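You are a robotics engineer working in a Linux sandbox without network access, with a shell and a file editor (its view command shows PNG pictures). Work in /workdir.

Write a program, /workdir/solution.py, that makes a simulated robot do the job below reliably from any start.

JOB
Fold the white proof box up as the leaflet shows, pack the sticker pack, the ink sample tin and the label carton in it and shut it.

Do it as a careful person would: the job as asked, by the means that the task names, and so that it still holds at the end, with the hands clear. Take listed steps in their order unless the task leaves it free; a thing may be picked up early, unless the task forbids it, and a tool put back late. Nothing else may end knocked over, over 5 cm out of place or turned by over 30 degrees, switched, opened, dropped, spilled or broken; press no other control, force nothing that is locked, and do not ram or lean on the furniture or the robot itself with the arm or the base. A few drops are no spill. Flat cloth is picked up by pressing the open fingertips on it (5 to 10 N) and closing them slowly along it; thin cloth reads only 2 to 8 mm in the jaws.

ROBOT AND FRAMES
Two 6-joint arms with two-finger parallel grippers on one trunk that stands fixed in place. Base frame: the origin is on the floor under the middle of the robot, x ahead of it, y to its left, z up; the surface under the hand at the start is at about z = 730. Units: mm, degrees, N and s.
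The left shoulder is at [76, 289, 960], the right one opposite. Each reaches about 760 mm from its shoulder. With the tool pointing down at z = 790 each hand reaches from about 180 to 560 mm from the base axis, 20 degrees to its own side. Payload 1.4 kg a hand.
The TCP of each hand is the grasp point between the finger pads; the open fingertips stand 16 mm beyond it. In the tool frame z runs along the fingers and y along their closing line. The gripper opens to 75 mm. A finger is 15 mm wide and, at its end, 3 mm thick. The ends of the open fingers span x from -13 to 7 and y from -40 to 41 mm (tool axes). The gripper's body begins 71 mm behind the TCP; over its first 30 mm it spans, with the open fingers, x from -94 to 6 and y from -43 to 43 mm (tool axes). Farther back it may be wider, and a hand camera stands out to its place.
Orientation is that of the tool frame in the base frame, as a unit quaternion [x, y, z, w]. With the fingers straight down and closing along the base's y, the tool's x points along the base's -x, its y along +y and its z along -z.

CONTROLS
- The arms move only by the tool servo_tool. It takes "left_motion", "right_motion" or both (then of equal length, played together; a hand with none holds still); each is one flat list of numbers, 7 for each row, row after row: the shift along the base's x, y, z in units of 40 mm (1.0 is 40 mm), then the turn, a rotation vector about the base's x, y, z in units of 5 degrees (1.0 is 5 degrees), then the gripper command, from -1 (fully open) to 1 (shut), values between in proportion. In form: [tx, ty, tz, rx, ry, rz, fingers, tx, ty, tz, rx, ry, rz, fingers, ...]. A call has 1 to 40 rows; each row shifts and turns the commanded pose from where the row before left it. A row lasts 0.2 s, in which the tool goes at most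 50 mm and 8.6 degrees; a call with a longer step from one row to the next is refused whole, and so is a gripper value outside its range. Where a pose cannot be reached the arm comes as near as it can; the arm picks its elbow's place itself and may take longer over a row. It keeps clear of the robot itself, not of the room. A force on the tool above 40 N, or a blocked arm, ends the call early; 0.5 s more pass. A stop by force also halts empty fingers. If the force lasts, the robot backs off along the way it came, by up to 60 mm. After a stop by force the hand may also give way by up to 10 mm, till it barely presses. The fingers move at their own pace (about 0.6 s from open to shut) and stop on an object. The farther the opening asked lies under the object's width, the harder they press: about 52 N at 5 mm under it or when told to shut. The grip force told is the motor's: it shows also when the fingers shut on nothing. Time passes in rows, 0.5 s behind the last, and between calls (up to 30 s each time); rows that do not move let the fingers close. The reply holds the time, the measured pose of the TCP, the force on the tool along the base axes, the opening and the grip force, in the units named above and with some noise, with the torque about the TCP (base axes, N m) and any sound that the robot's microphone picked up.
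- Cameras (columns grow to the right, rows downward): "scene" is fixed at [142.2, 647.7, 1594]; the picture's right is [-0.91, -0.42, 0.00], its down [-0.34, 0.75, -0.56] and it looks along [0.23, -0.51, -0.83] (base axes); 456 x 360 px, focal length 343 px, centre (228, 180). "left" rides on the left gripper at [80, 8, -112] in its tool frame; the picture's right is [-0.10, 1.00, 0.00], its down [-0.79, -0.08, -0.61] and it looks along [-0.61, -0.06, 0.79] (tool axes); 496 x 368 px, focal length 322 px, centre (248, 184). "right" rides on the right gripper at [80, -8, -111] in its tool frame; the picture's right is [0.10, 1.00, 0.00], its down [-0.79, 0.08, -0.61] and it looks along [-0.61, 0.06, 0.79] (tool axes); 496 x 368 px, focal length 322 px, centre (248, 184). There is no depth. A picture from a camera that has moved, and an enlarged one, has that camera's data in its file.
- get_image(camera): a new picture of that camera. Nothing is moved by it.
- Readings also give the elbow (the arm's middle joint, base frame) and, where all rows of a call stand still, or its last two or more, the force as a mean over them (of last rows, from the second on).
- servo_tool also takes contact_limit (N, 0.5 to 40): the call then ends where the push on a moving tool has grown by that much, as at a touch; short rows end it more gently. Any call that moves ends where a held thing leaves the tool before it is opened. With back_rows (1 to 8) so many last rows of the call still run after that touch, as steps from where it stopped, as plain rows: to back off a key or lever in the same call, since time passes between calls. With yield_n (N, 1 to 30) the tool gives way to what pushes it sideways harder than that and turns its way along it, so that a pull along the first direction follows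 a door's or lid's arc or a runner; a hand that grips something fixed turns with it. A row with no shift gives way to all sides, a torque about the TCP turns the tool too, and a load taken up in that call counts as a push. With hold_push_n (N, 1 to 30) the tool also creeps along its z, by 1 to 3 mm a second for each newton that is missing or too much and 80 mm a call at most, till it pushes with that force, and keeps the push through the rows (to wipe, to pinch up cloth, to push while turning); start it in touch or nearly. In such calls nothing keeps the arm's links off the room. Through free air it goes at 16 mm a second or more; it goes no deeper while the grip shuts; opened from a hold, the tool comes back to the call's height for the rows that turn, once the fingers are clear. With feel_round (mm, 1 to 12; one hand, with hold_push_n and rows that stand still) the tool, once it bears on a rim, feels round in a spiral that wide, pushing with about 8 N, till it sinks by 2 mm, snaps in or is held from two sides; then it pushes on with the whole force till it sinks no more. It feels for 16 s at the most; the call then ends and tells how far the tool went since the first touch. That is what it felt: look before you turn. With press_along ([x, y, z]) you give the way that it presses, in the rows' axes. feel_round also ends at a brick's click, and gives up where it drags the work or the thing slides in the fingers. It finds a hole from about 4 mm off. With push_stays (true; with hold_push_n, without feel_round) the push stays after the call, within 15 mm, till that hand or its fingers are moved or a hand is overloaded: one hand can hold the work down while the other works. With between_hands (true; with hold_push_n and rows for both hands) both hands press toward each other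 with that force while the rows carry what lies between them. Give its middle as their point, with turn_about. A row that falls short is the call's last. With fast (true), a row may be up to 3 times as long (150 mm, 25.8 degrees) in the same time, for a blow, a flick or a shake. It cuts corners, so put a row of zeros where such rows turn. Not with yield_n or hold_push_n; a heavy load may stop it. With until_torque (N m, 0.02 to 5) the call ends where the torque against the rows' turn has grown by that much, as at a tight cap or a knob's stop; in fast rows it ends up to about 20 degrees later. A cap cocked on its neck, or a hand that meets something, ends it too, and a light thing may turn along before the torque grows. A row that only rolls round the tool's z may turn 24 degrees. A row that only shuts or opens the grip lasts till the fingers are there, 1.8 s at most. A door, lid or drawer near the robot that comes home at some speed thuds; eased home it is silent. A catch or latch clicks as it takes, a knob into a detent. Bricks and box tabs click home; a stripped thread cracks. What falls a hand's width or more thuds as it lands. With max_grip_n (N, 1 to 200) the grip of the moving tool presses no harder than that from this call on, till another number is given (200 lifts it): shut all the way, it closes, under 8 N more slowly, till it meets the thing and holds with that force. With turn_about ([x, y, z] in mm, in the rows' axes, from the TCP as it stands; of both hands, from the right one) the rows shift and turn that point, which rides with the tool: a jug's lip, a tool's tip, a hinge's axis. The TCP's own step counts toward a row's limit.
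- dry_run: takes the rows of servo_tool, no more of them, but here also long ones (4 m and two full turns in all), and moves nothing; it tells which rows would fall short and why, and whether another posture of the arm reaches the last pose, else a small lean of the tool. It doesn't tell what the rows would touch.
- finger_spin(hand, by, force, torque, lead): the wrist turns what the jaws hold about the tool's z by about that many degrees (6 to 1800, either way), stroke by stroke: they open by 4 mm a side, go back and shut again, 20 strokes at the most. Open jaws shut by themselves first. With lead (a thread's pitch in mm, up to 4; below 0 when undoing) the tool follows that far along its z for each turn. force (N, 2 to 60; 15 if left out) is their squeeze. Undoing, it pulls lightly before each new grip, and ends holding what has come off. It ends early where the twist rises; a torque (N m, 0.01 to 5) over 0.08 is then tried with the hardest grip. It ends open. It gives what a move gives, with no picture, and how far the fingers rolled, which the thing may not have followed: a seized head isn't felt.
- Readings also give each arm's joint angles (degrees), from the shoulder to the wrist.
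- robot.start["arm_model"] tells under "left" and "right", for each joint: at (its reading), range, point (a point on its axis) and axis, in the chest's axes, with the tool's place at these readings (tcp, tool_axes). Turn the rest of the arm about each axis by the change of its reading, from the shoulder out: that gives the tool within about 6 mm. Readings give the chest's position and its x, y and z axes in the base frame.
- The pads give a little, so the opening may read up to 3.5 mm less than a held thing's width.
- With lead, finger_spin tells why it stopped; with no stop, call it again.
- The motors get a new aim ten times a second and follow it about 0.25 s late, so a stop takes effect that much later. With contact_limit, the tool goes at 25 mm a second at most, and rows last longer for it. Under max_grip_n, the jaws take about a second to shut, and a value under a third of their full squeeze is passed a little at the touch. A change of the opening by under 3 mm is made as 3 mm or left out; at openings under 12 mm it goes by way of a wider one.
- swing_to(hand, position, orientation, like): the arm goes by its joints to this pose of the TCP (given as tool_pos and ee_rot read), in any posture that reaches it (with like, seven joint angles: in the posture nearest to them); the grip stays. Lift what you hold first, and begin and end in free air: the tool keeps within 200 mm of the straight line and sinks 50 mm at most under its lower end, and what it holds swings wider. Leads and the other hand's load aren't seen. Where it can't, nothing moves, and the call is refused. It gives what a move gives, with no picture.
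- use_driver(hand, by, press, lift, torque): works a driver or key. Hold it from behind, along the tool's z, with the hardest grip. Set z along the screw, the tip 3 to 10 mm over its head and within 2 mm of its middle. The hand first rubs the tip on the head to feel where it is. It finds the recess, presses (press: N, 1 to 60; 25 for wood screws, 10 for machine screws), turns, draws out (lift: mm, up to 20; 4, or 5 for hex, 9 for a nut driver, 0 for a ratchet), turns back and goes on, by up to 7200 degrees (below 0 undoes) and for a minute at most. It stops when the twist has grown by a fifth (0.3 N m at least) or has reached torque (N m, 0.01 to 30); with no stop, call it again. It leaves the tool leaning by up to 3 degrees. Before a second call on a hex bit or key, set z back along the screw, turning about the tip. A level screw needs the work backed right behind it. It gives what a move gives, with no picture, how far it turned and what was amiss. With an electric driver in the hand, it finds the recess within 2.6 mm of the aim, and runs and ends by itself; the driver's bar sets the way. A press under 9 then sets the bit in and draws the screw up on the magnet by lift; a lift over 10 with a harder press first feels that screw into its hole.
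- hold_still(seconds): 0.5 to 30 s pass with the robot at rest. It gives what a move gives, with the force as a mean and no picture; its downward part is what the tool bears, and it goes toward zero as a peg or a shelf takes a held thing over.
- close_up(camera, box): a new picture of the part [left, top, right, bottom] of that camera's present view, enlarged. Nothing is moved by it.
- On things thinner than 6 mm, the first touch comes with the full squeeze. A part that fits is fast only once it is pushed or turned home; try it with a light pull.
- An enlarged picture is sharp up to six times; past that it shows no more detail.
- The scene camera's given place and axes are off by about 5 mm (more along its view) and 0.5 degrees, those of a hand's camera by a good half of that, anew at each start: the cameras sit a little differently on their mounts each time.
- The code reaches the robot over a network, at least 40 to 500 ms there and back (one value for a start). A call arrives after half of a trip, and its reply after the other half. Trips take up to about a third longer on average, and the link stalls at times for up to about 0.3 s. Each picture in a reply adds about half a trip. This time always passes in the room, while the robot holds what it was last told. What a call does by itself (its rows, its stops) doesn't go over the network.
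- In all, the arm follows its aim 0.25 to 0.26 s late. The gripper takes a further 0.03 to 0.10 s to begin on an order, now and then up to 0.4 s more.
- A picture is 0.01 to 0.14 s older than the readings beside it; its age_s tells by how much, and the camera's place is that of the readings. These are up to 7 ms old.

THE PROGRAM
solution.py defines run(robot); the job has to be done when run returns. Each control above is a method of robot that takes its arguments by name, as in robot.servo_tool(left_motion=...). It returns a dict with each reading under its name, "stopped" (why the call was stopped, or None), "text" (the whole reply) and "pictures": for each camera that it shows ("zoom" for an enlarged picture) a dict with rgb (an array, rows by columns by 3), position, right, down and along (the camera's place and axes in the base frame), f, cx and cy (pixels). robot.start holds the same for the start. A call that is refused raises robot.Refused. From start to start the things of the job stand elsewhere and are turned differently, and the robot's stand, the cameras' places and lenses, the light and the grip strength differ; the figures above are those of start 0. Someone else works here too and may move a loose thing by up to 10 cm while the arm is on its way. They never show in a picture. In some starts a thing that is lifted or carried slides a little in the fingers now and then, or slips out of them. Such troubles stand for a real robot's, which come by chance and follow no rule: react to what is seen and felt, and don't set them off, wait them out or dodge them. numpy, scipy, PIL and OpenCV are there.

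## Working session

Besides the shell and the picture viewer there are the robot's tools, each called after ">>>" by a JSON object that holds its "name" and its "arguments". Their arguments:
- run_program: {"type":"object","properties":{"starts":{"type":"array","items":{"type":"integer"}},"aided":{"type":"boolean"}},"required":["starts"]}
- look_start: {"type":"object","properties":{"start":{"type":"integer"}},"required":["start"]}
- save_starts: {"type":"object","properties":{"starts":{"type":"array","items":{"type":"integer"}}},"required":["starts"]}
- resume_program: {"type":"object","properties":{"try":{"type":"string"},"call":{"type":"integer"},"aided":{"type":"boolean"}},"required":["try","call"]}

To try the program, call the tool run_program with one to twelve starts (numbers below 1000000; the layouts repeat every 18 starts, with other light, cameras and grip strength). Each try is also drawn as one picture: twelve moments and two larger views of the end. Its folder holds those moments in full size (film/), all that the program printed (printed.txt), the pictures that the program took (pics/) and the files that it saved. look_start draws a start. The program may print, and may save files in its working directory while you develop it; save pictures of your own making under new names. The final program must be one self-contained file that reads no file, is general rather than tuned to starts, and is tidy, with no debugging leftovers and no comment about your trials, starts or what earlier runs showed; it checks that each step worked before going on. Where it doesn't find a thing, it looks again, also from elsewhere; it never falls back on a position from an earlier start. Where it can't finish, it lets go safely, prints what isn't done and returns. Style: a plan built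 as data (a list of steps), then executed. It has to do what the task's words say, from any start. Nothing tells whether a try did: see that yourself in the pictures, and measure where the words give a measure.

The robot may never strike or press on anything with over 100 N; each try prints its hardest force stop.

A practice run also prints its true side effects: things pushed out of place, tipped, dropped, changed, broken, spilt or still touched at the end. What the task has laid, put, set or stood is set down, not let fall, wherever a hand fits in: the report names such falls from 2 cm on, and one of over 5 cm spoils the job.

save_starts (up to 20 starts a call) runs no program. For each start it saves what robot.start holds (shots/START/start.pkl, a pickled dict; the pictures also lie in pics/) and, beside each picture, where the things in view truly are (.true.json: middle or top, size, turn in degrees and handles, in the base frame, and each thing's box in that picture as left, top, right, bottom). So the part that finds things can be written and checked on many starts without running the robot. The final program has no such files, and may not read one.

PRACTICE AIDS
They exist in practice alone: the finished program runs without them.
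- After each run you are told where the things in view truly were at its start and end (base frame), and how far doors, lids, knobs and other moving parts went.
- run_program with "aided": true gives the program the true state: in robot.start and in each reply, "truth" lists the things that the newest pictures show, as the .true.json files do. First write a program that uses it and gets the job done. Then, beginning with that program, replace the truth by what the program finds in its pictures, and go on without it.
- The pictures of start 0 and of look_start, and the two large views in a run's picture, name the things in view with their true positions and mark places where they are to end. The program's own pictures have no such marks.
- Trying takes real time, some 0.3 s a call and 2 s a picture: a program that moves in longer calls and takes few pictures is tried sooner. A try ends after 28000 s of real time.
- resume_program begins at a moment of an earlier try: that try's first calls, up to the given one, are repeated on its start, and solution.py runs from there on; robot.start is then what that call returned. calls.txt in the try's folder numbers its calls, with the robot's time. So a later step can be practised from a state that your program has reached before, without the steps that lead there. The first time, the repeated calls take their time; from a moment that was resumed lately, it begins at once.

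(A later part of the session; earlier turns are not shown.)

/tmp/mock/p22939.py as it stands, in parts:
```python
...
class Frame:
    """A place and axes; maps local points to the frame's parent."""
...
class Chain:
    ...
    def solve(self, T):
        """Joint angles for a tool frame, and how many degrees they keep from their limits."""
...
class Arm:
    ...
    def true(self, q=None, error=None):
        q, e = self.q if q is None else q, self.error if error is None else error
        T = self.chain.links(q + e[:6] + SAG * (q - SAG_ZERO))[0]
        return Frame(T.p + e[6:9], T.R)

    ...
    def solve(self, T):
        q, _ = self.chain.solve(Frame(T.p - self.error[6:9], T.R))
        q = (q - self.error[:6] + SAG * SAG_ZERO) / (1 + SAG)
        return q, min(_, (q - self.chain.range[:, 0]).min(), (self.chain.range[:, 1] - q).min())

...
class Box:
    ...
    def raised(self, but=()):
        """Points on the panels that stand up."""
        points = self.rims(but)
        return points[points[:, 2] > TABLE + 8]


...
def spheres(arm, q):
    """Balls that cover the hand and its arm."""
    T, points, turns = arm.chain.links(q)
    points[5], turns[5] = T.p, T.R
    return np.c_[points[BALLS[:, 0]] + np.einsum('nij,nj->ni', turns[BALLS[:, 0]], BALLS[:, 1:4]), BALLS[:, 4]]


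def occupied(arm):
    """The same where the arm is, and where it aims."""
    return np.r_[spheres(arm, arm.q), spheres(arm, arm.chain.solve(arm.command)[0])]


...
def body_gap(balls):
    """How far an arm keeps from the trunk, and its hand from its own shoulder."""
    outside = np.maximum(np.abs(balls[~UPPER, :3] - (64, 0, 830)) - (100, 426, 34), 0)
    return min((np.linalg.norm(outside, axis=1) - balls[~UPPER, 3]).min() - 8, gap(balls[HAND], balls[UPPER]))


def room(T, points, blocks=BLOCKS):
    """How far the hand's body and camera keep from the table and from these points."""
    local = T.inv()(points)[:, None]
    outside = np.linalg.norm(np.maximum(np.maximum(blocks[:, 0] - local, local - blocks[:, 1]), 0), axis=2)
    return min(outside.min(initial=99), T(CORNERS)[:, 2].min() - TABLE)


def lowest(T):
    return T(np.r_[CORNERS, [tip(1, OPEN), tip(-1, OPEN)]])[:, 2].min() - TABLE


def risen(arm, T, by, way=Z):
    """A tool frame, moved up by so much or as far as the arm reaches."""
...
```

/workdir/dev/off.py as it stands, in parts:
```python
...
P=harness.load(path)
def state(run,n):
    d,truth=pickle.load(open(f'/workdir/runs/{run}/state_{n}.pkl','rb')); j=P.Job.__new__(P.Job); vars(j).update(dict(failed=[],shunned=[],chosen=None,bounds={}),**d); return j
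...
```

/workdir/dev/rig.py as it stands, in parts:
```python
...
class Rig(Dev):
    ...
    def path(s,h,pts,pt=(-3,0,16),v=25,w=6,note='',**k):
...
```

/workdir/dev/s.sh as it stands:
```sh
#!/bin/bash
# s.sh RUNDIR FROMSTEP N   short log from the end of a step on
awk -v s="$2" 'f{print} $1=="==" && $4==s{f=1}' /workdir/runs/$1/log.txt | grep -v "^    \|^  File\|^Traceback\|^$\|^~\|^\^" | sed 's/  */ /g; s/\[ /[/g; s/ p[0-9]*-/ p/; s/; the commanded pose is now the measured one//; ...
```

```bash
cd /workdir; cat src/8b_packing.py; cat src/6_eyes.py
```

```text
# ---------------------------------------------------------------- packing

def grasp(place, turned, lean, tilt):
    """The tool frame that takes an item across its width."""
    x, y, z, yaw = place
    height = 3 + corner_drop(lean) + 10 * cos(lean) + 26 * abs(sin(tilt))
    return planar(x, y, yaw, z) * placed(turn(Z, 90 + turned) @ fingers(tilt, lean), height * Z, tip() - 10 * Z)


def backed(T, by):
    return T.shifted(-by * T.R[:, 2])


class Packer(Closer):
    """Finding the items and laying them in the box."""

    def inside(self, place):
        return np.abs(self.box.frame().inv()(place[:3])[:2]).max() < 72

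    def spot_item(self, name, picture, most=2.5):
        """Notes where an item is, if this picture shows it well enough."""
        place, miss = find_item(name, picture, self.items[name][2])
        if place is not None and np.linalg.norm(place[:2] - self.items[name][:2]) > 20:
            on_board = cv2.pointPolygonTest(np.float32(self.board[:, :2]), tuple(map(float, place[:2])), True) > -15
            place, miss = find_item(name, picture, BOARD_FLOOR if on_board else TABLE + 3 * self.inside(place))
        if miss < most:
            self.items[name] = place
            self.list_things()
        return miss < most

    def seek_item(self, name):
        """Looks for an item where it was, then in the box and over the table."""
        x, y = self.items[name][:2]
        for spot, distance in (((x, y), 280), ((x, y), 420), (self.box.pose[:2], 350), *((spot, 400) for spot in BESIDE)):
            with suppress(OutOfReach):
                if self.spot_item(name, self.peer(self.right, vec(*spot, TABLE), distance, width=OPEN), 3.5):
                    return
        raise Trouble(f'the {name} is not to be seen')

    @action
    def transfer(self, arm, name):
        """Takes an item and sets it down in the box; gives up where it is not where it was seen or is not held."""
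        item, seen = ITEMS[name], self.items[name]
        wide, B = item.width + 16, self.box.frame()

        def grips(turned, lean, tilt, spun):
            goal = (*B((*item.spot, 3)), self.box.pose[2] + spun - turned)
            return grasp(self.items[name], turned, lean, tilt), grasp(goal, turned, lean, tilt)

        def poses(*how):
            take, put = grips(*how)
            return [backed(take, 70), take.shifted(60 * Z), take, put.shifted(80 * Z), put]

        def holds():
            return abs(arm.opening - item.width) < 7
        turns = (0, 180) if item.width < item.length else range(0, 360, 30)
        how = yield Reach(arm, product(turns, range(-40, 41, 10), (0, -8, 8), (0, 180)), poses, lambda turned, lean, tilt, spun: .15 * abs(lean) + abs(tilt))
        self.travel(arm, backed(grips(*how)[0], 70), OPEN, tolerance=3)
        self.wait(.5)
        if not self.spot_item(name, self.shoot(arm)) or np.linalg.norm(self.items[name][:2] - seen[:2]) > 20:
            return
        self.items[name][3] = seen[3] + wrap(2 * (self.items[name][3] - seen[3])) / 2 * (item.width < item.length)
        (take, put), laid = grips(*how), np.r_[B((*item.spot, 3)), self.box.pose[2]]
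        self.track(arm, backed(take, 44), wide, 1.2, max_grip_n=item.grip)
        self.move(arm, Way(take, speed=8), Way(take, rows=2))
        if arm.miss(take) < 10:
            self.move(arm, Way(None, 0, rows=10))
        if holds():
            self.move(arm, Way(take.shifted(25 * Z), speed=8))
        if holds():
            try:
                self.travel(arm, put.shifted(36 * Z), tolerance=1.5, cruise=CRUISE + 20)
            except (Trouble, self.robot.Refused):
                self.failed.append(how)
                put, laid = take, self.items[name]
                self.travel(arm, put.shifted(25 * Z), tolerance=3, cruise=CRUISE + 20)
        if holds():
            self.move(arm, Way(put.shifted(5 * Z), speed=10), Way(put, speed=3), Way(put, push=[(tip(), -1.5 * Z)], rows=4))
            self.items[name] = laid
        T = arm.true(arm.goal)
        self.move(arm, Way(T, wide - 2, rows=4), Way(T.shifted(70 * Z), speed=12))

    @action
    def draw_near(self, arm, name):
        """Presses on an item with the open fingertips and draws it toward the shoulder."""
        x, y, z, yaw = self.items[name]
        toward = unit((arm.chain.points[0] - (x, y, z)) * (1, 1, 0))
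        top = vec(x, y, z + ITEMS[name].height + 1) + 8 * toward

        def pose(flip, lean):
            return placed(np.array([-toward, np.cross(toward, Z), Z]).T @ turn(Z, 90) @ fingers(0, lean, flip), top + corner_drop(lean) * Z)
        T = pose(*(yield Reach(arm, product((1, -1), range(-60, 61, 10)), lambda *how: [pose(*how).shifted(by) for by in (40 * Z, 0, 70 * toward)],
                               lambda flip, lean: .2 * abs(lean))))
        self.travel(arm, T.shifted(20 * Z), 30, tolerance=2)
        down = [(tip(), -5 * Z)]
        self.move(arm, Way(T, speed=6), Way(T, push=down), Way(T.shifted(70 * toward), push=down, speed=6), Way(T.shifted(70 * toward), push=down, rows=2))
        self.let_go(arm)
        self.items[name][:3] += 70 * toward
# ---------------------------------------------------------------- looking

BESIDE = [(350, -80), (540, -80), (580, -330), (380, -330)]     # spots from which the table's right part is seen
VIEWS = [(330, 0, 15), (300, 40, 40), (380, -60, 10), (420, 90, 10)]      # distance, side and slant of the looks at the box
PAIRS = [('back wall', 'lid'), ('front wall', 'inner wall')]      # creases whose angles are told only together
SIGHT = unit(vec(0, -.2, 1))    # in a camera's axes: the part of its picture that the fingers leave free


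def viewpoint(arm, target, distance, yaw, pitch=0, lean=0):
    """The tool frame from which the hand's camera looks at a target."""
    R = turn(Z, yaw) @ turn(Y, pitch) @ turn(X, lean) @ DOWN
    return Frame(target - R @ (distance * arm.mount.R @ SIGHT + arm.mount.p), R)


class Eyes(Hands):
    """Taking pictures, and what is learnt from them."""

    def __init__(self, robot):
        super().__init__(robot)
        self.leaflet, self.board, self.items = None, None, {}
        self.bounds = {}    # between which angles a crease can lie, where that is known

    def shoot(self, arm, reply=None):
        reply = reply or self.robot.get_image(camera=arm.hand)
        return Picture(arm, reply['pictures'][arm.hand], silhouette(arm, self.other(arm)))

    def view(self, arm, T, width=0):
        self.travel(arm, T, width, tolerance=99)
        self.wait(.5)
        return self.shoot(arm)

    def peer(self, arm, target, distance, side=0, slant=10, width=0):
        """A picture of a target, from as near to the wished distance, side and slant as the arm comes."""
        def cost(far, yaw, pitch, lean):
            return .05 * abs(far - distance) + .1 * (abs(yaw - side) + abs(lean)) + .2 * abs(pitch - slant)
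        points = np.r_[self.box.raised(), self.things]
        options = [how for how in product((distance, .85 * distance, 1.2 * distance), (side - 30, side, side + 30), range(-20, 41, 15), (-20, 0, 20))
                   if room(viewpoint(arm, target, *how), points, WITH_FINGERS) > 25]
        how = self.choose(Reach(arm, options, lambda *how: [viewpoint(arm, target, *how)], cost))
        return self.view(arm, viewpoint(arm, target, *how), width)

    def find_blank(self):
        pictures = [self.shoot(arm, self.robot.start) for arm in self.arms]
        places = [(self.left, (300, 300, 1000)), (self.right, (300, -200, 1000)), (self.left, (250, 150, 1040))]
        for picture in chain(pictures, (self.view(arm, Frame(place, turn(Y, 15) @ DOWN)) for arm, place in places)):
            fit = sight(self.box, picture, 250, 180, 10)
            if fit:
                self.box = fit.box
                return
        raise Trouble('the blank is not to be seen')

    def varied_views(self, arm, count=12):
        """Tool frames with the blank in view that differ as much as they can, none of them beyond it."""
        poses, B = [], self.box.frame()
        for u, v, *how in np.random.default_rng(0).uniform((-40, -80, 230, -130, -25, -35), (40, 160, 400, 130, 40, 35), (900, 6)):
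            T = viewpoint(arm, B((u, v, 0)), *how)
            corners = T(np.r_[CORNERS, [tip()]])
            if ((T.R @ arm.mount.R @ SIGHT)[2] < -.68 and lowest(T) > 90 and corners[:, 0].max() < B.p[0] + 130 and corners[:, 1].max() < 560
                    and self.ease(arm, [T], self.things, occupied(self.other(arm))) > 8):
                poses.append(T)
        q = np.array([arm.solve(T)[0] for T in poses] + [arm.q])
        apart, picked = np.linalg.norm((q[:, None] - q) * (1, 1, 1, 1, 1, .5), axis=2), [len(poses)]
        for _ in range(min(count, len(poses))):
            picked.append(apart[picked].min(0).argmax())
        last = picked.pop(0)
        while picked:
            last = picked.pop(apart[last, picked].argmin())
            yield poses[last]

    def learn_arms(self):
        """Learns each arm's errors from many views of the flat blank; returns the pictures."""
        pictures, sightings = [], []
        for arm in self.arms[::-1]:
            self.park(self.other(arm))
            for T in self.varied_views(arm):
                if self.passes(arm, [T]):
                    pictures.append(self.view(arm, T))
                    sightings += filter(None, [sight(self.box, pictures[-1], 64, 10, 4)])
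                    if len(sightings) % 4 == 1:
                        self.box = self.box.moved(calibrate(self.arms, self.box.pose, sightings))
            if sum(fit.pictures[0].arm is arm for fit in sightings) < 5:
                raise Trouble(f'the {arm.hand} camera does not see the blank')
        self.box = self.box.moved(calibrate(self.arms, self.box.pose, sightings))
        return pictures

    def survey(self):
        """Finds the blank, learns the arms' errors, and maps the table."""
        self.find_blank()
        self.park(self.left)
        pictures = [self.peer(self.right, vec(*spot, TABLE), 420) for spot in BESIDE]
        pictures += self.learn_arms()
        for picture in pictures:
            picture.camera = picture.arm.camera(picture.q)
        for spots in ([], [(280, 200), (560, 300)], [(280, -200), (600, -150)]):
            for x, y in spots:
                arm = self.left if y > 0 else self.right
                self.park(self.other(arm))
                pictures.append(self.peer(arm, vec(x, y, TABLE), 420))
            self.edge, self.leaflet = table_edge(self.box, pictures), leaflet_points(self.box, pictures)
            self.board = board_points(pictures, self.edge)
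            if self.leaflet is not None and self.board is not None:
                break
        else:
            raise Trouble('the leaflet or the board is not to be seen')
        for name in ITEMS:
            place, miss = min((find_item(name, picture, BOARD_FLOOR) for picture in pictures[:4]), key=lambda f: f[1])
            self.items[name] = place if miss < 4 else np.r_[self.board.mean(0)[:2], BOARD_FLOOR, 0]
        self.wall = max(self.wall, self.box.frame()([(-90, 340, 0), (90, 340, 0)])[:, 1].max())
        self.list_things()

    def list_things(self):
        self.things = np.concatenate([self.leaflet, self.board, *(item_corners(*item) for item in self.items.items())])

    def locate(self, pictures, loose, *search):
        """The model of the box that these pictures bear out best, near what is known."""
        box = self.box.moved(search_pose(self.box, pictures, *search, but=loose)[0])
        pairs = [pair for pair in PAIRS if set(pair) <= set(loose)]
        for names in pairs + [(name,) for name in loose if name not in chain(*pairs)]:
            box = box.bent(search_angles(box, pictures, names, self.bounds.get(names[0], (-6, 126))))
        return Fit(box, pictures, angles=[8 if name in loose else 2.5 for name in HINGES])

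    def look(self, arm, *loose, at=(0, 0, 0), farther=0):
        """Finds anew where the box is and how these creases are folded."""
        pictures = []
        for distance, *view in VIEWS:
            pictures.append(self.peer(arm, self.box.frame()(at), distance + farther, *view))
            for search in ((21, 7.2, 3), (120, 40, 6)) if len(pictures) > bool(loose) else ():
                fit = self.locate(pictures, loose, *search)
                if fit.share() > .6 and all(fit.share(name) > .45 for name in loose[:2]):
                    self.box = fit.box
                    return fit
        raise Trouble('the box is not to be made out')
```

```bash
cd /workdir; awk '$1=="==" && $4==9{f=1} f{print}' runs/105_start48/log.txt | sed 's/  */ /g' | cut -c1-190 | tail -42; ls runs/105_start48 runs/105_start48/film
```

```text
 1104 lead_flap<tuck_flap r [ -2.4 -68. 64. ] miss [-2.4 2.8 1.5] w 0.0 F [-3. -4. 2.] dq [ 0.2 0.1 0.1 0.1 -1.1 0. ]
 1105 settle<lead_flap r [ -1.6 -69.1 62.2] miss [-1.6 1.8 -0.3] w 0.0 F [-4. -4. 1.] dq [ 0.2 0.1 0.1 -0. -0.4 0.1]
 T 1106 [45.6 61. ][84.8 41.4] R[-69.1 62.2] lid78 p144 [-2.7 -0.8 -0.1] BW=91 LID=75 FL=106
 1107 lead_flap<tuck_flap l [-1.4 64.9 50.5] miss [ 0.3 -0. 0.5] w 43.8 F [-3. 5. 3.] dq [-0.5 0.3 -0.2 0.1 -1.1 -0.6]
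 1107 lead_flap<tuck_flap r [ -1.3 -69.7 54.2] miss [-1.3 1.5 -1.8] w 0.0 F [-4. -4. 0.] dq [ 0.2 0.4 -0.2 0.2 -0.1 -0.1]
 T 1108 [44.9 59.4][84.9 41.5] R[-69.7 54.2] lid80 p145 [-2.7 -0.8 -0.1] BW=91 LID=78 FL=106
 1109 tuck_flap<shut l [-1.8 68. 46.3] miss [-0. 2.3 -1.5] w 43.8 F [-0. 2. 4.] dq [-0.2 0.1 0.1 0. 0.3 -0.2]
 1109 tuck_flap<shut r [ -0.8 -126.3 72.2] miss [-0.9 -1.2 0.2] w 0.0 F [ 2. 1. -0.] dq [-0.1 -0.3 0.4 0.1 0.4 0.2]
 choose shut<attempt r [ 90. -30.] ease 12.0
 1111 travel<press_lid r [ -3.4 -54.2 91.7] miss [-3.4 0.9 -1.3] w 0.0 F [-8. -2. 1.] dq [ 0.2 0. 0.3 0.3 -0.1 0. ]
 1112 settle<travel r [ 1.2 -55.5 90.8] miss [ 1.2 -0.5 -2.2] w 0.0 F [-0. 1. 0.] dq [-0.1 0. 0.5 -0.8 0. 0.2]
 1113 press_lid<shut r [ 0.1 -58.7 43. ] miss [ 0.1 -3.7 -10. ] w 0.0 F [-1. 0. 2.] dq [-0. 0.5 0.9 -1.2 1.3 0.1]
 1115 let_go<press_lid r [ -0.1 -56.8 44. ] miss [-0.8 1.8 0.6] w 0.0 F [2. 1. 3.] dq [ 0.2 -0.1 0.1 -0.1 -0.1 0. ]
 1116 let_go<press_lid r [ -2.8 -102.7 118.9] miss [-2.9 -0.9 -3.5] w 0.0 F [-0. 1. -2.] dq [0.1 0. 0.6 0. 0.3 0. ]
 1117 travel<park r [-213.8 -387.6 185.2] miss [-3.1 -0.4 1.2] w 0.0 F [ 3. -0. 0.] dq [-0.3 -0.2 -0. 0.7 -0. -0.3]
 1118 let_go<leave l [-3.5 68.7 43.9] miss [-1. 0.8 0.7] w 63.8 F [0. 0. 0.] dq [-0.1 -0.1 -0. 0.4 -0.1 -0. ]
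 1119 let_go<leave l [ -2.7 94.6 131.3] miss [-1.4 2.1 1.5] w 63.8 F [ 1. -0. -1.] dq [-0.1 -0.1 -0.3 1. 0.2 0. ]
PRINT Once more, since the left hand finds no free way
== 1120 t2276 trouble
PRINT Once more, since the left hand finds no free way
== 1120 t2276 trouble
PRINT Once more, since the left hand finds no free way
== 1120 t2276 trouble
st):
 File "/workdir/dev/harness.py", line 104, in drive
 try: go(j,tap)
 ~~^^^^^^^
 File "solution.py", line 30, in go
 steps(P,j,tap,0)
 ~~~~~^^^^^^^^^^^
 File "/workdir/dev/harness.py", line 113, in steps
 j.attempt(*how)
 ~~~~~~~~~^^^^^^
 File "/workdir/dev/built/prog_034.py", line 1930, in attempt
 print(f'Once more, since {trouble}')
 ~~~~~^^^^^^^^^^^^^^^^^^^^^^^^^^^^^^^
 File "/workdir/dev/harness.py", line 110, in troubled
 if tap.troubles>most: raise RuntimeError('enough')
 ^^^^^^^^^^^^^^^^^^^^^^^^^^^^
RuntimeError: enough

end 1120 t2276
runs/105_start48:
calls.txt
film
film.png
log.txt
pics
printed.txt
rec.pkl
solution.py
start.pkl
state_1052.pkl
state_1120.pkl
state_118.pkl
state_203.pkl
state_330.pkl
state_453.pkl
state_640.pkl
state_742.pkl
state_867.pkl
state_917.pkl
state_972.pkl

runs/105_start48/film:
00_0s.png
01_53s.png
02_115s.png
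03_186s.png
04_302s.png
05_472s.png
06_741s.png
07_920s.png
08_1150s.png
09_1420s.png
10_1852s.png
11_2276s.png
```

```bash
cd /workdir; cat dev/off.py; cat dev/harness.py; cat dev/x_all.py; cat build.py
```

```text
"""import in a script: P = current sources, state(run,n) -> Job without a robot"""
import sys,os,glob,pickle,numpy as np
sys.path.insert(0,'/workdir/dev'); import harness
from harness import SHORT
os.makedirs('/tmp/mock',exist_ok=True)
code='\n\n'.join(open(f).read() for f in sorted(glob.glob('/workdir/src/[0-9]*.py'))); path=f'/tmp/mock/p{os.getpid()}.py'; open(path,'w').write(code)
P=harness.load(path)
def state(run,n):
    d,truth=pickle.load(open(f'/workdir/runs/{run}/state_{n}.pkl','rb')); j=P.Job.__new__(P.Job); vars(j).update(dict(failed=[],shunned=[],chosen=None,bounds={}),**d); return j
def records(run): return pickle.load(open(f'/workdir/runs/{run}/rec.pkl','rb'))
def picture(j,r):
    for a in j.arms: a.q=r['q'][a.hand]; a.opening=r['w'][a.hand]; a.error=r['err'][a.hand]
    arm=j.left if r['cam']=='left' else j.right
    return P.Picture(arm,r['pic'],P.silhouette(arm,j.other(arm)))
def angles(r): return {x['name'][16:]:x['now'] for x in r['truth'] if 'now' in x}
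def overlay(box,pic,camera=None,k=1.5):
    import cv2
    old=pic.camera
    if camera is not None: pic.camera=camera
    im=cv2.resize(np.ascontiguousarray(pic.rgb[:,:,::-1]),None,fx=k,fy=k,interpolation=cv2.INTER_CUBIC)
    Q,T,panel,signed=P.marks(box,pic)
    for p in pic.pixels(Q): cv2.circle(im,tuple(np.int32(np.clip((p+.5)*k,-99,9999))),1,(0,0,255),-1)
    pic.camera=old; return im
def sheet(ims,c=2):
    import cv2
    while len(ims)%c: ims.append(ims[0]*0)
    cv2.imwrite('/tmp/p.png',np.vstack([np.hstack(ims[i:i+c]) for i in range(0,len(ims),c)]))
"""development harness: logging, truth, checkpoints.  Loaded by a stub solution.py"""
import sys,os,pickle,traceback,importlib.util,time,inspect
import numpy as np
sys.path.insert(0,'/workdir/dev')
from an import boxpose
np.set_printoptions(precision=1,suppress=True,linewidth=200)
SHORT={'left side':'LS','right side':'RS','front wall':'FW','wall top':'WT','inner wall':'IW','back wall':'BW','lid':'LID','lid flap':'FL','left lid wing':'LW','right lid wing':'RW','left front ear':'LFE','right front ear':'RFE','left back ear':'LBE','right back ear':'RBE'}
def load(path):
    spec=importlib.util.spec_from_file_location('prog',path); P=importlib.util.module_from_spec(spec); sys.modules['prog']=P; spec.loader.exec_module(P); return P
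class Tap:
    """counts calls, records pictures and truth"""
    def __init__(s,r): s.r=r; s.n=0; s.start=r.start; s.Refused=r.Refused; s.rec=[]; s.truth={}; s.fresh=set(); s.seen=set(); s.t=0; s.last=''; s.job=None; s.log=open('log.txt','w'); s.take(r.start)
    def say(s,*a,v=0): print(('    ' if v else '')+' '.join(str(x) for x in a),file=s.log,flush=True)
    def take(s,r):
        if r.get('truth'):
            s.truth.update({t['name']:t for t in r['truth']}); s.fresh={t['name'] for t in r['truth']}
    def pose(s):
        if 'white proof box' not in s.fresh: return None
        o,y=boxpose([s.truth[k] for k in s.fresh]); return np.array([o[0],o[1],y])
    def angles(s): return {k:s.truth['white proof box '+k]['now'] for k in SHORT if 'white proof box '+k in s.fresh}
    def __getattr__(s,k):
        f=getattr(s.r,k)
        def g(**a):
            if s.n>1750: raise RuntimeError('too long')
            s.n+=1; r=f(**a); s.t=r.get('time',s.t)
            if k in('get_image','close_up'):
                s.take(r); j=s.job
                s.rec.append(dict(n=s.n,cam=a['camera'],pic=list(r['pictures'].values())[0],truth=r.get('truth'),q={x.hand:x.q.copy() for x in j.arms},w={x.hand:x.opening for x in j.arms},err={x.hand:x.error.copy() for x in j.arms},pose=j.box.pose.copy(),angle=dict(j.box.angle)))
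            elif k=='dry_run':
                if 'would fall short' in r['text']: s.say('dry',r['text'][:170],v=1)
            else:
                ex=[l[:170] for l in r['text'].split('\n') if l and not l.startswith(('time','left_','right_','chest','left joints allow','right joints allow','stops so','head pan')) and (l not in s.seen or 'hardest' not in l)]; s.seen|=set(r['text'].split('\n'))&{l for l in r['text'].split('\n') if 'hardest' in l}
                if ex: s.say('  !!',s.n,caller(),*ex)
            return r
        return g
def caller():
    out=[]; f=sys._getframe(1)
    while f:
        if f.f_globals.get('__name__') in('prog',) or f.f_code.co_name=='go':
            if f.f_code.co_name not in('play','move','run','<genexpr>','do','<listcomp>'): out.append(f.f_code.co_name)
        f=f.f_back
    return '<'.join(out[:2])
def why(P,j,reach):
    arm=reach.arm; pts=np.r_[j.box.raised(reach.but),j.things]; out=[]; beside=P.occupied(j.other(arm))
    for o in reach.options:
        M=[]; Ts=reach.poses(*o)
        for T in Ts:
            q,m=arm.solve(T); S=P.spheres(arm,q); M.append([m,P.room(T,pts)-3,j.elbow_room(S,pts)/2,P.gap(S,beside)/2-2])
        for q in P.aims(arm,Ts,reach.press): S=P.spheres(arm,q); M.append([99,99,j.elbow_room(S,P.NOBODY)/2,P.gap(S,beside)/2-2])
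        M=np.array(M); out.append((M.min(),o,M.min(0),M.argmin(0)))
    if not out: return 'no options'
    r=max(out,key=lambda r:r[0]); return f'{np.array(r[1],float)} ik,room,trunk,other {r[2]} {r[3]}'
def instrument(P,tap):
    H=P.Hands; play=H.play; choose=H.choose
    def play2(j,*parts,**o):
        r=play(j,*parts,**o); B=j.box.frame().inv()
        for a,_ in parts:
            tap.say(tap.n,caller(),a.hand[0],B(a.true()(P.tip())),'miss',B.R@(a.true()(P.tip())-a.true(a.goal)(P.tip())),'w',a.opening,'F',np.round(B.R@a.force),'dq',a.q-a.goal,v=1)
        return r
    def choose2(j,reach):
        reach=reach._replace(options=list(reach.options)); arm,poses=reach.arm,reach.poses
        try: o=choose(j,reach)
        except P.Trouble: tap.say('  why',caller(),why(P,j,reach)); raise
        if not caller().startswith('peer'): tap.last=getattr(poses,'__qualname__','').split('.')[1]+str([round(float(v)) for v in o]).replace(' ','')
        tap.say('choose',caller(),arm.hand[0],np.array(o,float),'ease %.1f'%next(j.rated(reach._replace(options=[o]),P.occupied(j.other(arm))))[1],v=1); return o
    H.play=play2; H.choose=choose2
    route=P.Job.route
    def route2(j,needs):
        t=time.process_time(); r=route(j,needs)
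        if r[0] is not None or r[1]<len(needs): tap.say('  route',needs[0][1].__name__,f'{r[1]}/{len(needs)}',needs[r[1]][1].__name__ if r[1]<len(needs) else '',j.box.pose,'->',r[0],'%.0fs'%(time.process_time()-t))
        return r
    P.Job.route=route2
    if hasattr(P.Eyes,'look'):
        look=P.Eyes.look
        def look2(j,*a,**k):
            old=dict(j.box.angle); n=len(tap.rec); r=look(j,*a,**k); tp=tap.pose(); ta=tap.angles()
            if tp is not None:
                if not hasattr(j,'gauge'): j.gauge=j.box.pose-tp
                tp=tp+j.gauge
            tap.rec[-1]['after']=(j.box.pose.copy(),dict(j.box.angle))
            tap.say(f'  {tap.last} p{n}-{len(tap.rec)-1} t{tap.t:.0f}',j.box.pose,'' if tp is None else f'e{j.box.pose-tp}','s%.2f'%r.share(),
                    *[f"{v}={j.box.angle[k]:.0f}"+(f"({ta[k]:.0f})" if k in ta else '') for k,v in SHORT.items() if abs(j.box.angle[k]-old[k])>3 or abs(j.box.angle[k]-ta.get(k,j.box.angle[k]))>4])
            return r
        P.Eyes.look=look2
def mark(tap,note=''):
    j=tap.job; pickle.dump(({k:v for k,v in vars(j).items() if k!='robot'},tap.truth),open(f'state_{tap.n}.pkl','wb')); tap.say('==',tap.n,f't{tap.t:.0f}',note)
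def drive(P,robot,go,resume=None,cls='Job'):
    tap=Tap(robot); instrument(P,tap); C=getattr(P,cls)
    if isinstance(resume,list):
        def off(r):
            d=pickle.load(open(f'/workdir/runs/{r[0]}/state_{r[1]}.pkl','rb'))[0]
            return sum(np.abs(a.q-np.array(robot.start[a.hand+'_joint angles'])[P.JOINTS]).sum() for a in d['arms'])
        resume=min(resume,key=off); tap.say('resume',resume,'off %.1f'%off(resume))
    if resume:
        j=C.__new__(C); d,tap.truth=pickle.load(open(f'/workdir/runs/{resume[0]}/state_{resume[1]}.pkl','rb')); vars(j).update(dict(failed=[],shunned=[],chosen=None,bounds={}),**d); j.robot=tap; tap.n=resume[1]
        for a in j.arms: a.push=getattr(a,'push',())
        if len(resume)>2:
            r=pickle.load(open(f'/workdir/runs/{resume[0]}/rec.pkl','rb'))[resume[2]]; j.box=P.Box(*r['after']); tap.n=r['n']; tap.job=j
            for a in j.arms: a.read(robot.start); a.width=a.opening
            for a in j.arms: j.anchor(a)
    else:
        j=C(tap); pickle.dump({k:v for k,v in robot.start.items()},open('start.pkl','wb'))
    tap.job=j
    try: go(j,tap)
    except Exception: tap.say(traceback.format_exc()[-600:])
    finally: pickle.dump(tap.rec,open('rec.pkl','wb')); tap.say('end',tap.n,f't{tap.t:.0f}')
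def steps(P,j,tap,first,last=99,most=2):
    def troubled(*a):
        tap.say('PRINT',*a); mark(tap,'trouble'); tap.troubles=vars(tap).get('troubles',0)+1
        if tap.troubles>most: raise RuntimeError('enough')
    P.print=troubled
    for i,(what,*how) in list(enumerate(P.PLAN))[first:last]:
        j.attempt(*how)
        if i==0: tap.say('blank',j.box.pose,tap.pose(),'edge',j.edge,'pics',len(tap.rec)); j.look(j.left)
        mark(tap,f'{i} {what}')
    j.leave()
def truth(j,tap,arm,note='',keys=None):
    """a picture only for the sake of the truth"""
    tap.get_image(camera=arm.hand); ta=tap.angles(); tp=tap.pose()
    if tp is not None and hasattr(j,'gauge'): tp=tp+j.gauge-j.box.pose
    tap.say('  T',tap.n,note,f'p{len(tap.rec)-1}',tp,*[f'{SHORT[k]}={v:.0f}' for k,v in ta.items() if (SHORT[k] in keys.split() if keys else abs(v)>2)])
EARS_DONE=[('080_start0',793),('080_start6',971),('080_start10',1011),('080_start11',669),('080_start13',791),('080_start16',750)]
def run(robot): drive(P,robot,go)
def go(j,tap):
    settle,let_go,transfer,spot=Job.settle,Job.let_go,Job.transfer,Job.spot_item
    def where(j):
        B=j.box.frame().inv(); l,r=j.arms
        return f"{B(l.true()(tip(-1,l.opening)))[1:]}{B(l.true()(tip(1,l.opening)))[1:]} R{B(r.true()(tip()))[1:]} lid{j.box.angle['lid']:.0f}"
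    def settle2(j,arm,*p,**k):
        settle(j,arm,*p,**k)
        if k.get('gain')==.5 and sys._getframe(2).f_code.co_name=='roll_front':
            C=j.box.crease('front wall').inv(); T=arm.true(); a,b=sorted((C(T(tip(s,arm.opening)))[[0,2]] for s in(1,-1)),key=lambda p:p[0])
            truth(j,tap,j.right,f'{a}{b} m{arm.miss(p[0]):.0f}','FW WT IW LS LFE')
        if k.get('gain')==.6: truth(j,tap,j.right,where(j),'BW LID FL')
    def let_go2(j,arm,*p):
        if sys._getframe(1).f_code.co_name in('lock_front','press_top') and arm is j.left and j.box.angle['front wall']>30: truth(j,tap,j.right,f'w{j.right.opening} z{j.front_spot(j.right)[1]:.0f} c{j.sounds.count("click")}','FW WT IW LS')
        let_go(j,arm,*p)
    def spot2(j,name,*p):
        r=spot(j,name,*p); t=tap.truth.get(name) if name in tap.fresh else None
        c=None if t is None else np.array(t.get('middle',t.get('centre')))[:2]+j.gauge[:2]
        tap.say('  spot',tap.n,name[:5],r,j.items[name],'' if c is None else f'e{j.items[name][:2]-c} in{j.box.frame().inv()((*c,0))[:2]}'); return r
    wait=Job.wait
    def wait2(j,s):
        wait(j,s)
        if sys._getframe(1).f_code.co_name=='swing_lid': truth(j,tap,j.right,where(j),'BW LID FL')
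    Job.wait=wait2
    Job.settle,Job.let_go,Job.spot_item=settle2,let_go2,spot2
    steps(P,j,tap,0)
"""build.py            -> solution.py, self-contained
   build.py FILE       -> development stub that runs FILE's go(j, tap) on a snapshot of the sources"""
import glob,sys,os
code='\n\n'.join(open(f).read() for f in sorted(glob.glob('/workdir/src/[0-9]*.py')))
if len(sys.argv)==1:
    open('/workdir/solution.py','w').write(code)
else:
    os.makedirs('/workdir/dev/built',exist_ok=True)
    path='/workdir/dev/built/prog_%03d.py'%len(glob.glob('/workdir/dev/built/prog_*.py')); open(path,'w').write(code)
    open('/workdir/solution.py','w').write(f"import sys; sys.path.insert(0,'/workdir/dev')\nfrom harness import *\nP=load('{path}')\nfrom prog import *\n"+open(sys.argv[1]).read())
```

```bash
cd /workdir; cat > /tmp/a.py <<'E'
import sys; sys.path.insert(0,'/workdir/dev')
from off import *
j=state('105_start48',1120); arm=j.left
print(j.box.pose, j.box.angle, arm.q, arm.true().p, P.lowest(arm.true()))
points=np.r_[j.box.raised(), j.things]; beside=P.occupied(j.right)
for place in P.PARK['left']:
    T=P.Frame(place,P.DOWN); print(place,P.room(T,points,P.WITH_FINGERS))
T = max((P.Frame(place, P.DOWN) for place in P.PARK[arm.hand]), key=lambda T: min(40, P.room(T, points, P.WITH_FINGERS)))
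def cl(q):
    F,b=arm.true(q),P.spheres(arm,q)
    return np.round([P.lowest(F)-52,P.room(F,points,P.WITH_FINGERS),P.gap(b,beside),P.body_gap(b),j.wall-(b[:,1]+b[:,3]).max(),P.gap(b[P.LIMB],points)])
for h in (72,152,192):
    q0,q1=(arm.solve(P.risen(arm,F,h-P.lowest(F)))[0] for F in (arm.true(),T))
    print(h,q0,q1)
    for q in np.linspace(q0,q1,8): print(cl(q))
E
python3 /tmp/a.py; W=150 dev/s.sh 105_start58 3 70
```

```text
[405.2  98.8  15.1] {'left side': np.float64(89.93675518868115), 'right side': np.float64(89.6612247242978), 'left front ear': np.float64(91.95881531461828), 'right front ear': np.float64(90.47943019532022), 'left back ear': np.float64(90.07750616760464), 'right back ear': np.float64(89.53582525095571), 'front wall': np.float64(89.58824638861795), 'wall top': np.float64(87.96608600393606), 'inner wall': np.float64(89.99776193951452), 'back wall': 90, 'lid': 90, 'lid flap': 86, 'left lid wing': np.float64(98.15504399578423), 'right lid wing': np.float64(85.86264654310341)} [  8.2  21.  104.5  48.8  75.   26.6] [375.1 193.3 877.6] 122.12935330271671
(290, 480, 900) 99.0
(230, 520, 900) 99.0
(150, 530, 900) 99.0
72 [  8.2  21.  104.5  48.8  75.   26.6] [-33.4  15.5 104.7  59.6  89.6 -31.2]
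[ 70.   0. 408. 143. 280.  63.]
[ 73.   0. 450. 130. 280.  74.]
[ 76.   0. 491. 119. 250.  93.]
[ 80.  17. 500. 112. 211. 113.]
[ 85.  59. 500. 109. 173. 138.]
[ 90.  99. 500. 111. 138. 167.]
[ 96.  99. 500. 117. 106. 197.]
[102.  99. 500. 122.  74. 227.]
152 [  8.2  18.9 100.1  55.3  75.   26.6] [-33.4  15.5 104.7  59.6  89.6 -31.2]
[100.   0. 406. 137. 280.  94.]
[ 98.   0. 448. 126. 280.  98.]
[ 97.   0. 489. 116. 250. 112.]
[ 97.  14. 500. 109. 211. 128.]
[ 97.  57. 500. 107. 174. 148.]
[ 98.  99. 500. 110. 139. 172.]
[100.  99. 500. 117. 106. 199.]
[102.  99. 500. 122.  74. 227.]
192 [ 8.2 17.3 92.9 64.3 75.  26.6] [-33.4  13.7  97.9  68.2  89.6 -31.2]
[140.   0. 407. 130. 280. 134.]
[138.   0. 448. 117. 280. 138.]
[137.   4. 489. 107. 250. 149.]
[136.  12. 500. 101. 211. 164.]
[136.  54. 500. 100. 174. 180.]
[137.  97. 500. 103. 139. 201.]
[138.  99. 500. 110. 106. 225.]
[140.  99. 500. 121.  74. 250.]
 ratchet[-15,-1,46] p76 [457 206 -22.6] s0 IW=14(14)
 ratchet[0,-1,34] p78 [457 210 -22.5] s0 IW=24(25)
 route hold 2/2 [457 210 -22.5] -> [420 200 -15.] 16s
 carry[0,0,1,0] p79 [421 200 -15 ] s0.85
 lift_front[0,-1] p81 [422 206 -16.3] s0 FW=51(50) WT=4(2)
 T 640 [38 74.6][86 39.5] m2 p82 [-0 1 0.3] LS=80 FW=52 WT=2 IW=26 LFE=90
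 T 642 [19 83 ][68 47.9] m2 p83 [-0 1 0.3] LS=80 FW=66 WT=2 IW=26 LFE=90
 T 646 [-1 86.7][46 50.9] m5 p84 [-0 1 0.3] LS=80 FW=79 WT=3 IW=28 LFE=90
 T 648 [-13 79.5][29 48.5] m4 p85 [-0 1 0.3] LS=80 FW=89 WT=4 IW=29 LFE=90
 T 653 [-24 75.7][25 41.9] m9 p86 [-0 1 0.3] LS=80 FW=91 WT=9 IW=39 LFE=91
 T 658 [-31 67.8][17 34.1] m9 p87 [-0 1 0.3] LS=80 FW=93 WT=15 IW=48 LFE=105
 T 663 [-37 61 ][10 30.6] m6 p88 [-0 1 0.3] LS=79 FW=93 WT=21 IW=58 LFE=108
 T 665 [-42 56 ][5 35.6] m3 p89 [-0 1 0.3] LS=79 FW=93 WT=22 IW=66 LFE=105
 T 670 [-41 53 ][3 43.2] m10 p90 [-0 1 0.3] LS=80 FW=92 WT=22 IW=72 LFE=102
 T 675 [-39 47.2][0 46.6] m14 p91 [-0 1 0.3] LS=82 FW=92 WT=20 IW=83 LFE=100
 T 680 [-27 31.4][4 32.4] m6 p92 [-0 1 0.3] LS=85 FW=89 WT=22 IW=113 LFE=90
 T 685 [-21 32.2][1 32.9] m12 p93 [-0 1 0.3] LS=86 FW=90 WT=24 IW=119 LFE=91
 T 695 w8 z33 c0 p94 [-0 1 0.3] LS=88 FW=91 WT=55 IW=122
 roll_front[30,1] p95 [420 206 -16.9] s0 RS=87(88)
 T 724 w10 z35 c0 p96 [1 0 0.3] LS=88 FW=90 WT=71 IW=102
 T 754 w8 z36 c0 p97 [1 3 0.3] LS=88 FW=90 WT=72 IW=108
 T 784 w8 z37 c0 p98 [1 4 0.1] LS=88 FW=90 WT=72 IW=109
 T 814 w8 z37 c0 p99 [2 5 0.1] LS=88 FW=90 WT=71 IW=109
 !! 824 travel<park right hand out of reach, approached as far as the arm can: row 1 (row 1: joint 4 at its end (1 is at the shoulder); short by 3 mm 
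 press_top[68,270,0,30] p101 [416 212 -17.6] s0 LS=89(84) FW=56(54) WT=37(41) IW=85(72)
 route hold 1/1 [416 212 -17.6] -> [420 200 -15.] 3s
 carry[0,0,1,0] p102 [418 202 -15.2] s0 LS=86(84) WT=34(41) IW=81(72) LFE=93(87)
 T 856 [-13 58.7][35 22.4] m4 p103 [0 0 0.3] LS=84 FW=54 WT=41 IW=72 LFE=87
 T 858 [-24 54.6][28 23.7] m4 p104 [0 0 0.3] LS=85 FW=64 WT=41 IW=72 LFE=100
 T 860 [-31 50.7][26 31 ] m4 p105 [0 0 0.3] LS=89 FW=73 WT=41 IW=73 LFE=113
 T 865 [-31 46.3][12 41.7] m10 p106 [0 0 0.3] LS=92 FW=75 WT=33 IW=84 LFE=112
 T 870 [-32 44.3][8 44.8] m11 p107 [0 0 0.3] LS=92 FW=81 WT=17 IW=98 LFE=114
 T 875 [-31 43.9][4 45 ] m18 p108 [1 0 0.5] LS=92 FW=87 WT=6 IW=106 LFE=117
 T 880 [-27 42.1][3 43.3] m22 p109 [1 0 0.5] LS=92 FW=91 WT=-0 IW=111 LFE=117
 T 890 w8 z37 c0 p110 [1 0 0.5] LS=88 FW=91 WT=53 IW=123
 roll_front[30,1] p111 [418 202 -15.8] s0 RS=87(88)
 T 923 w12 z36 c0 p112 [0 -0 0.3] LS=89 FW=90 WT=81 IW=84
 T 953 w8 z38 c0 p113 [-1 4 0.6] LS=88 FW=90 WT=70 IW=109
 T 983 w8 z39 c0 p114 [-0 4 0.4] LS=88 FW=90 WT=70 IW=109
 T 1013 w8 z39 c0 p115 [-0 5 0 ] LS=88 FW=90 WT=70 IW=109
 press_top[68,270,0,30] p117 [418 208 -16 ] s0 LS=86(86) FW=59(55) WT=38(45) IW=83(71)
 T 1041 [-15 55.1][33 20.3] m4 p118 [-1 1 0 ] LS=86 FW=55 WT=45 IW=71 LFE=87
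 T 1046 [-26 52.3][28 27.1] m6 p119 [-1 1 -0.1] LS=87 FW=67 WT=44 IW=71 LFE=102
 T 1048 [-32 47.3][25 32.7] m5 p120 [-1 1 -0.1] LS=92 FW=75 WT=44 IW=72 LFE=112
 T 1053 [-29 45.1][13 43.7] m11 p121 [-1 2 0 ] LS=92 FW=74 WT=32 IW=86 LFE=108
 T 1058 [-30 43.5][5 44.9] m18 p122 [-1 2 0 ] LS=92 FW=83 WT=9 IW=108 LFE=108
 T 1063 [-27 42.5][-2 43.6] m24 p123 [-0 2 0.3] LS=92 FW=91 WT=10 IW=108 LFE=108
 T 1073 w8 z36 c0 p124 [-0 3 0 ] LS=88 FW=91 WT=58 IW=122
 roll_front[30,1] p125 [416 210 -16.9] s0 RS=87(88)
 T 1102 w8 z36 c0 p126 [3 2 -0.7] LS=88 FW=90 WT=68 IW=112
 T 1132 w8 z37 c0 p127 [3 4 -0.2] LS=88 FW=90 WT=71 IW=109
 T 1160 w8 z36 c0 p128 [2 4 -0.4] LS=88 FW=90 WT=70 IW=110
 T 1190 w8 z36 c0 p129 [3 5 -0.5] LS=88 FW=90 WT=70 IW=110
 !! 1203 travel<park right hand out of reach, approached as far as the arm can: row 1 (row 1: the arm can't take that pose from this posture; short by
 press_top[68,270,0,30] p131 [423 221 -18 ] s0 LS=82(81) FW=57(54) WT=33(36) IW=80(74)
 route hold 1/1 [423 221 -18 ] -> [420 200 -15.] 3s
 carry[0,0,1,0] p132 [418 203 -14.7] s0 WT=31(36)
 T 1233 [-12 62 ][37 25.8] m2 p133 [0 1 0.4] LS=81 FW=54 WT=36 IW=73 LFE=88
 T 1235 [-20 56.5][29 21.5] m2 p134 [0 1 0.4] LS=81 FW=61 WT=36 IW=74 LFE=98
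 T 1237 [-33 52.3][23 27.3] m1 p135 [0 1 0.4] LS=87 FW=74 WT=37 IW=74 LFE=117
 T 1242 [-35 46.9][11 37.3] m6 p136 [0 1 0.4] LS=92 FW=78 WT=37 IW=76 LFE=123
 T 1247 [-36 45.8][6 45.6] m12 p137 [0 1 0.4] LS=92 FW=84 WT=11 IW=100 LFE=123
 T 1252 [-34 44.5][3 45.2] m19 p138 [0 1 0.4] LS=92 FW=88 WT=1 IW=107 LFE=124
 T 1257 [-29 42.4][4 43.5] m23 p139 [0 1 0.4] LS=92 FW=91 WT=-2 IW=109 LFE=123
 T 1267 w8 z38 c0 p140 [0 2 0.1] LS=88 FW=91 WT=52 IW=123
 roll_front[30,1] p141 [419 203 -14.9] s0.70
 T 1301 w12 z38 c0 p142 [-1 0 0.3] LS=89 FW=90 WT=82 IW=84
 T 1331 w8 z41 c0 p143 [-1 1 0 ] LS=88 FW=90 WT=70 IW=109
 T 1361 w8 z40 c0 p144 [-2 3 0 ] LS=88 FW=90 WT=70 IW=109
 T 1391 w8 z39 c0 p145 [-1 3 0 ] LS=88 FW=90 WT=70 IW=109
```

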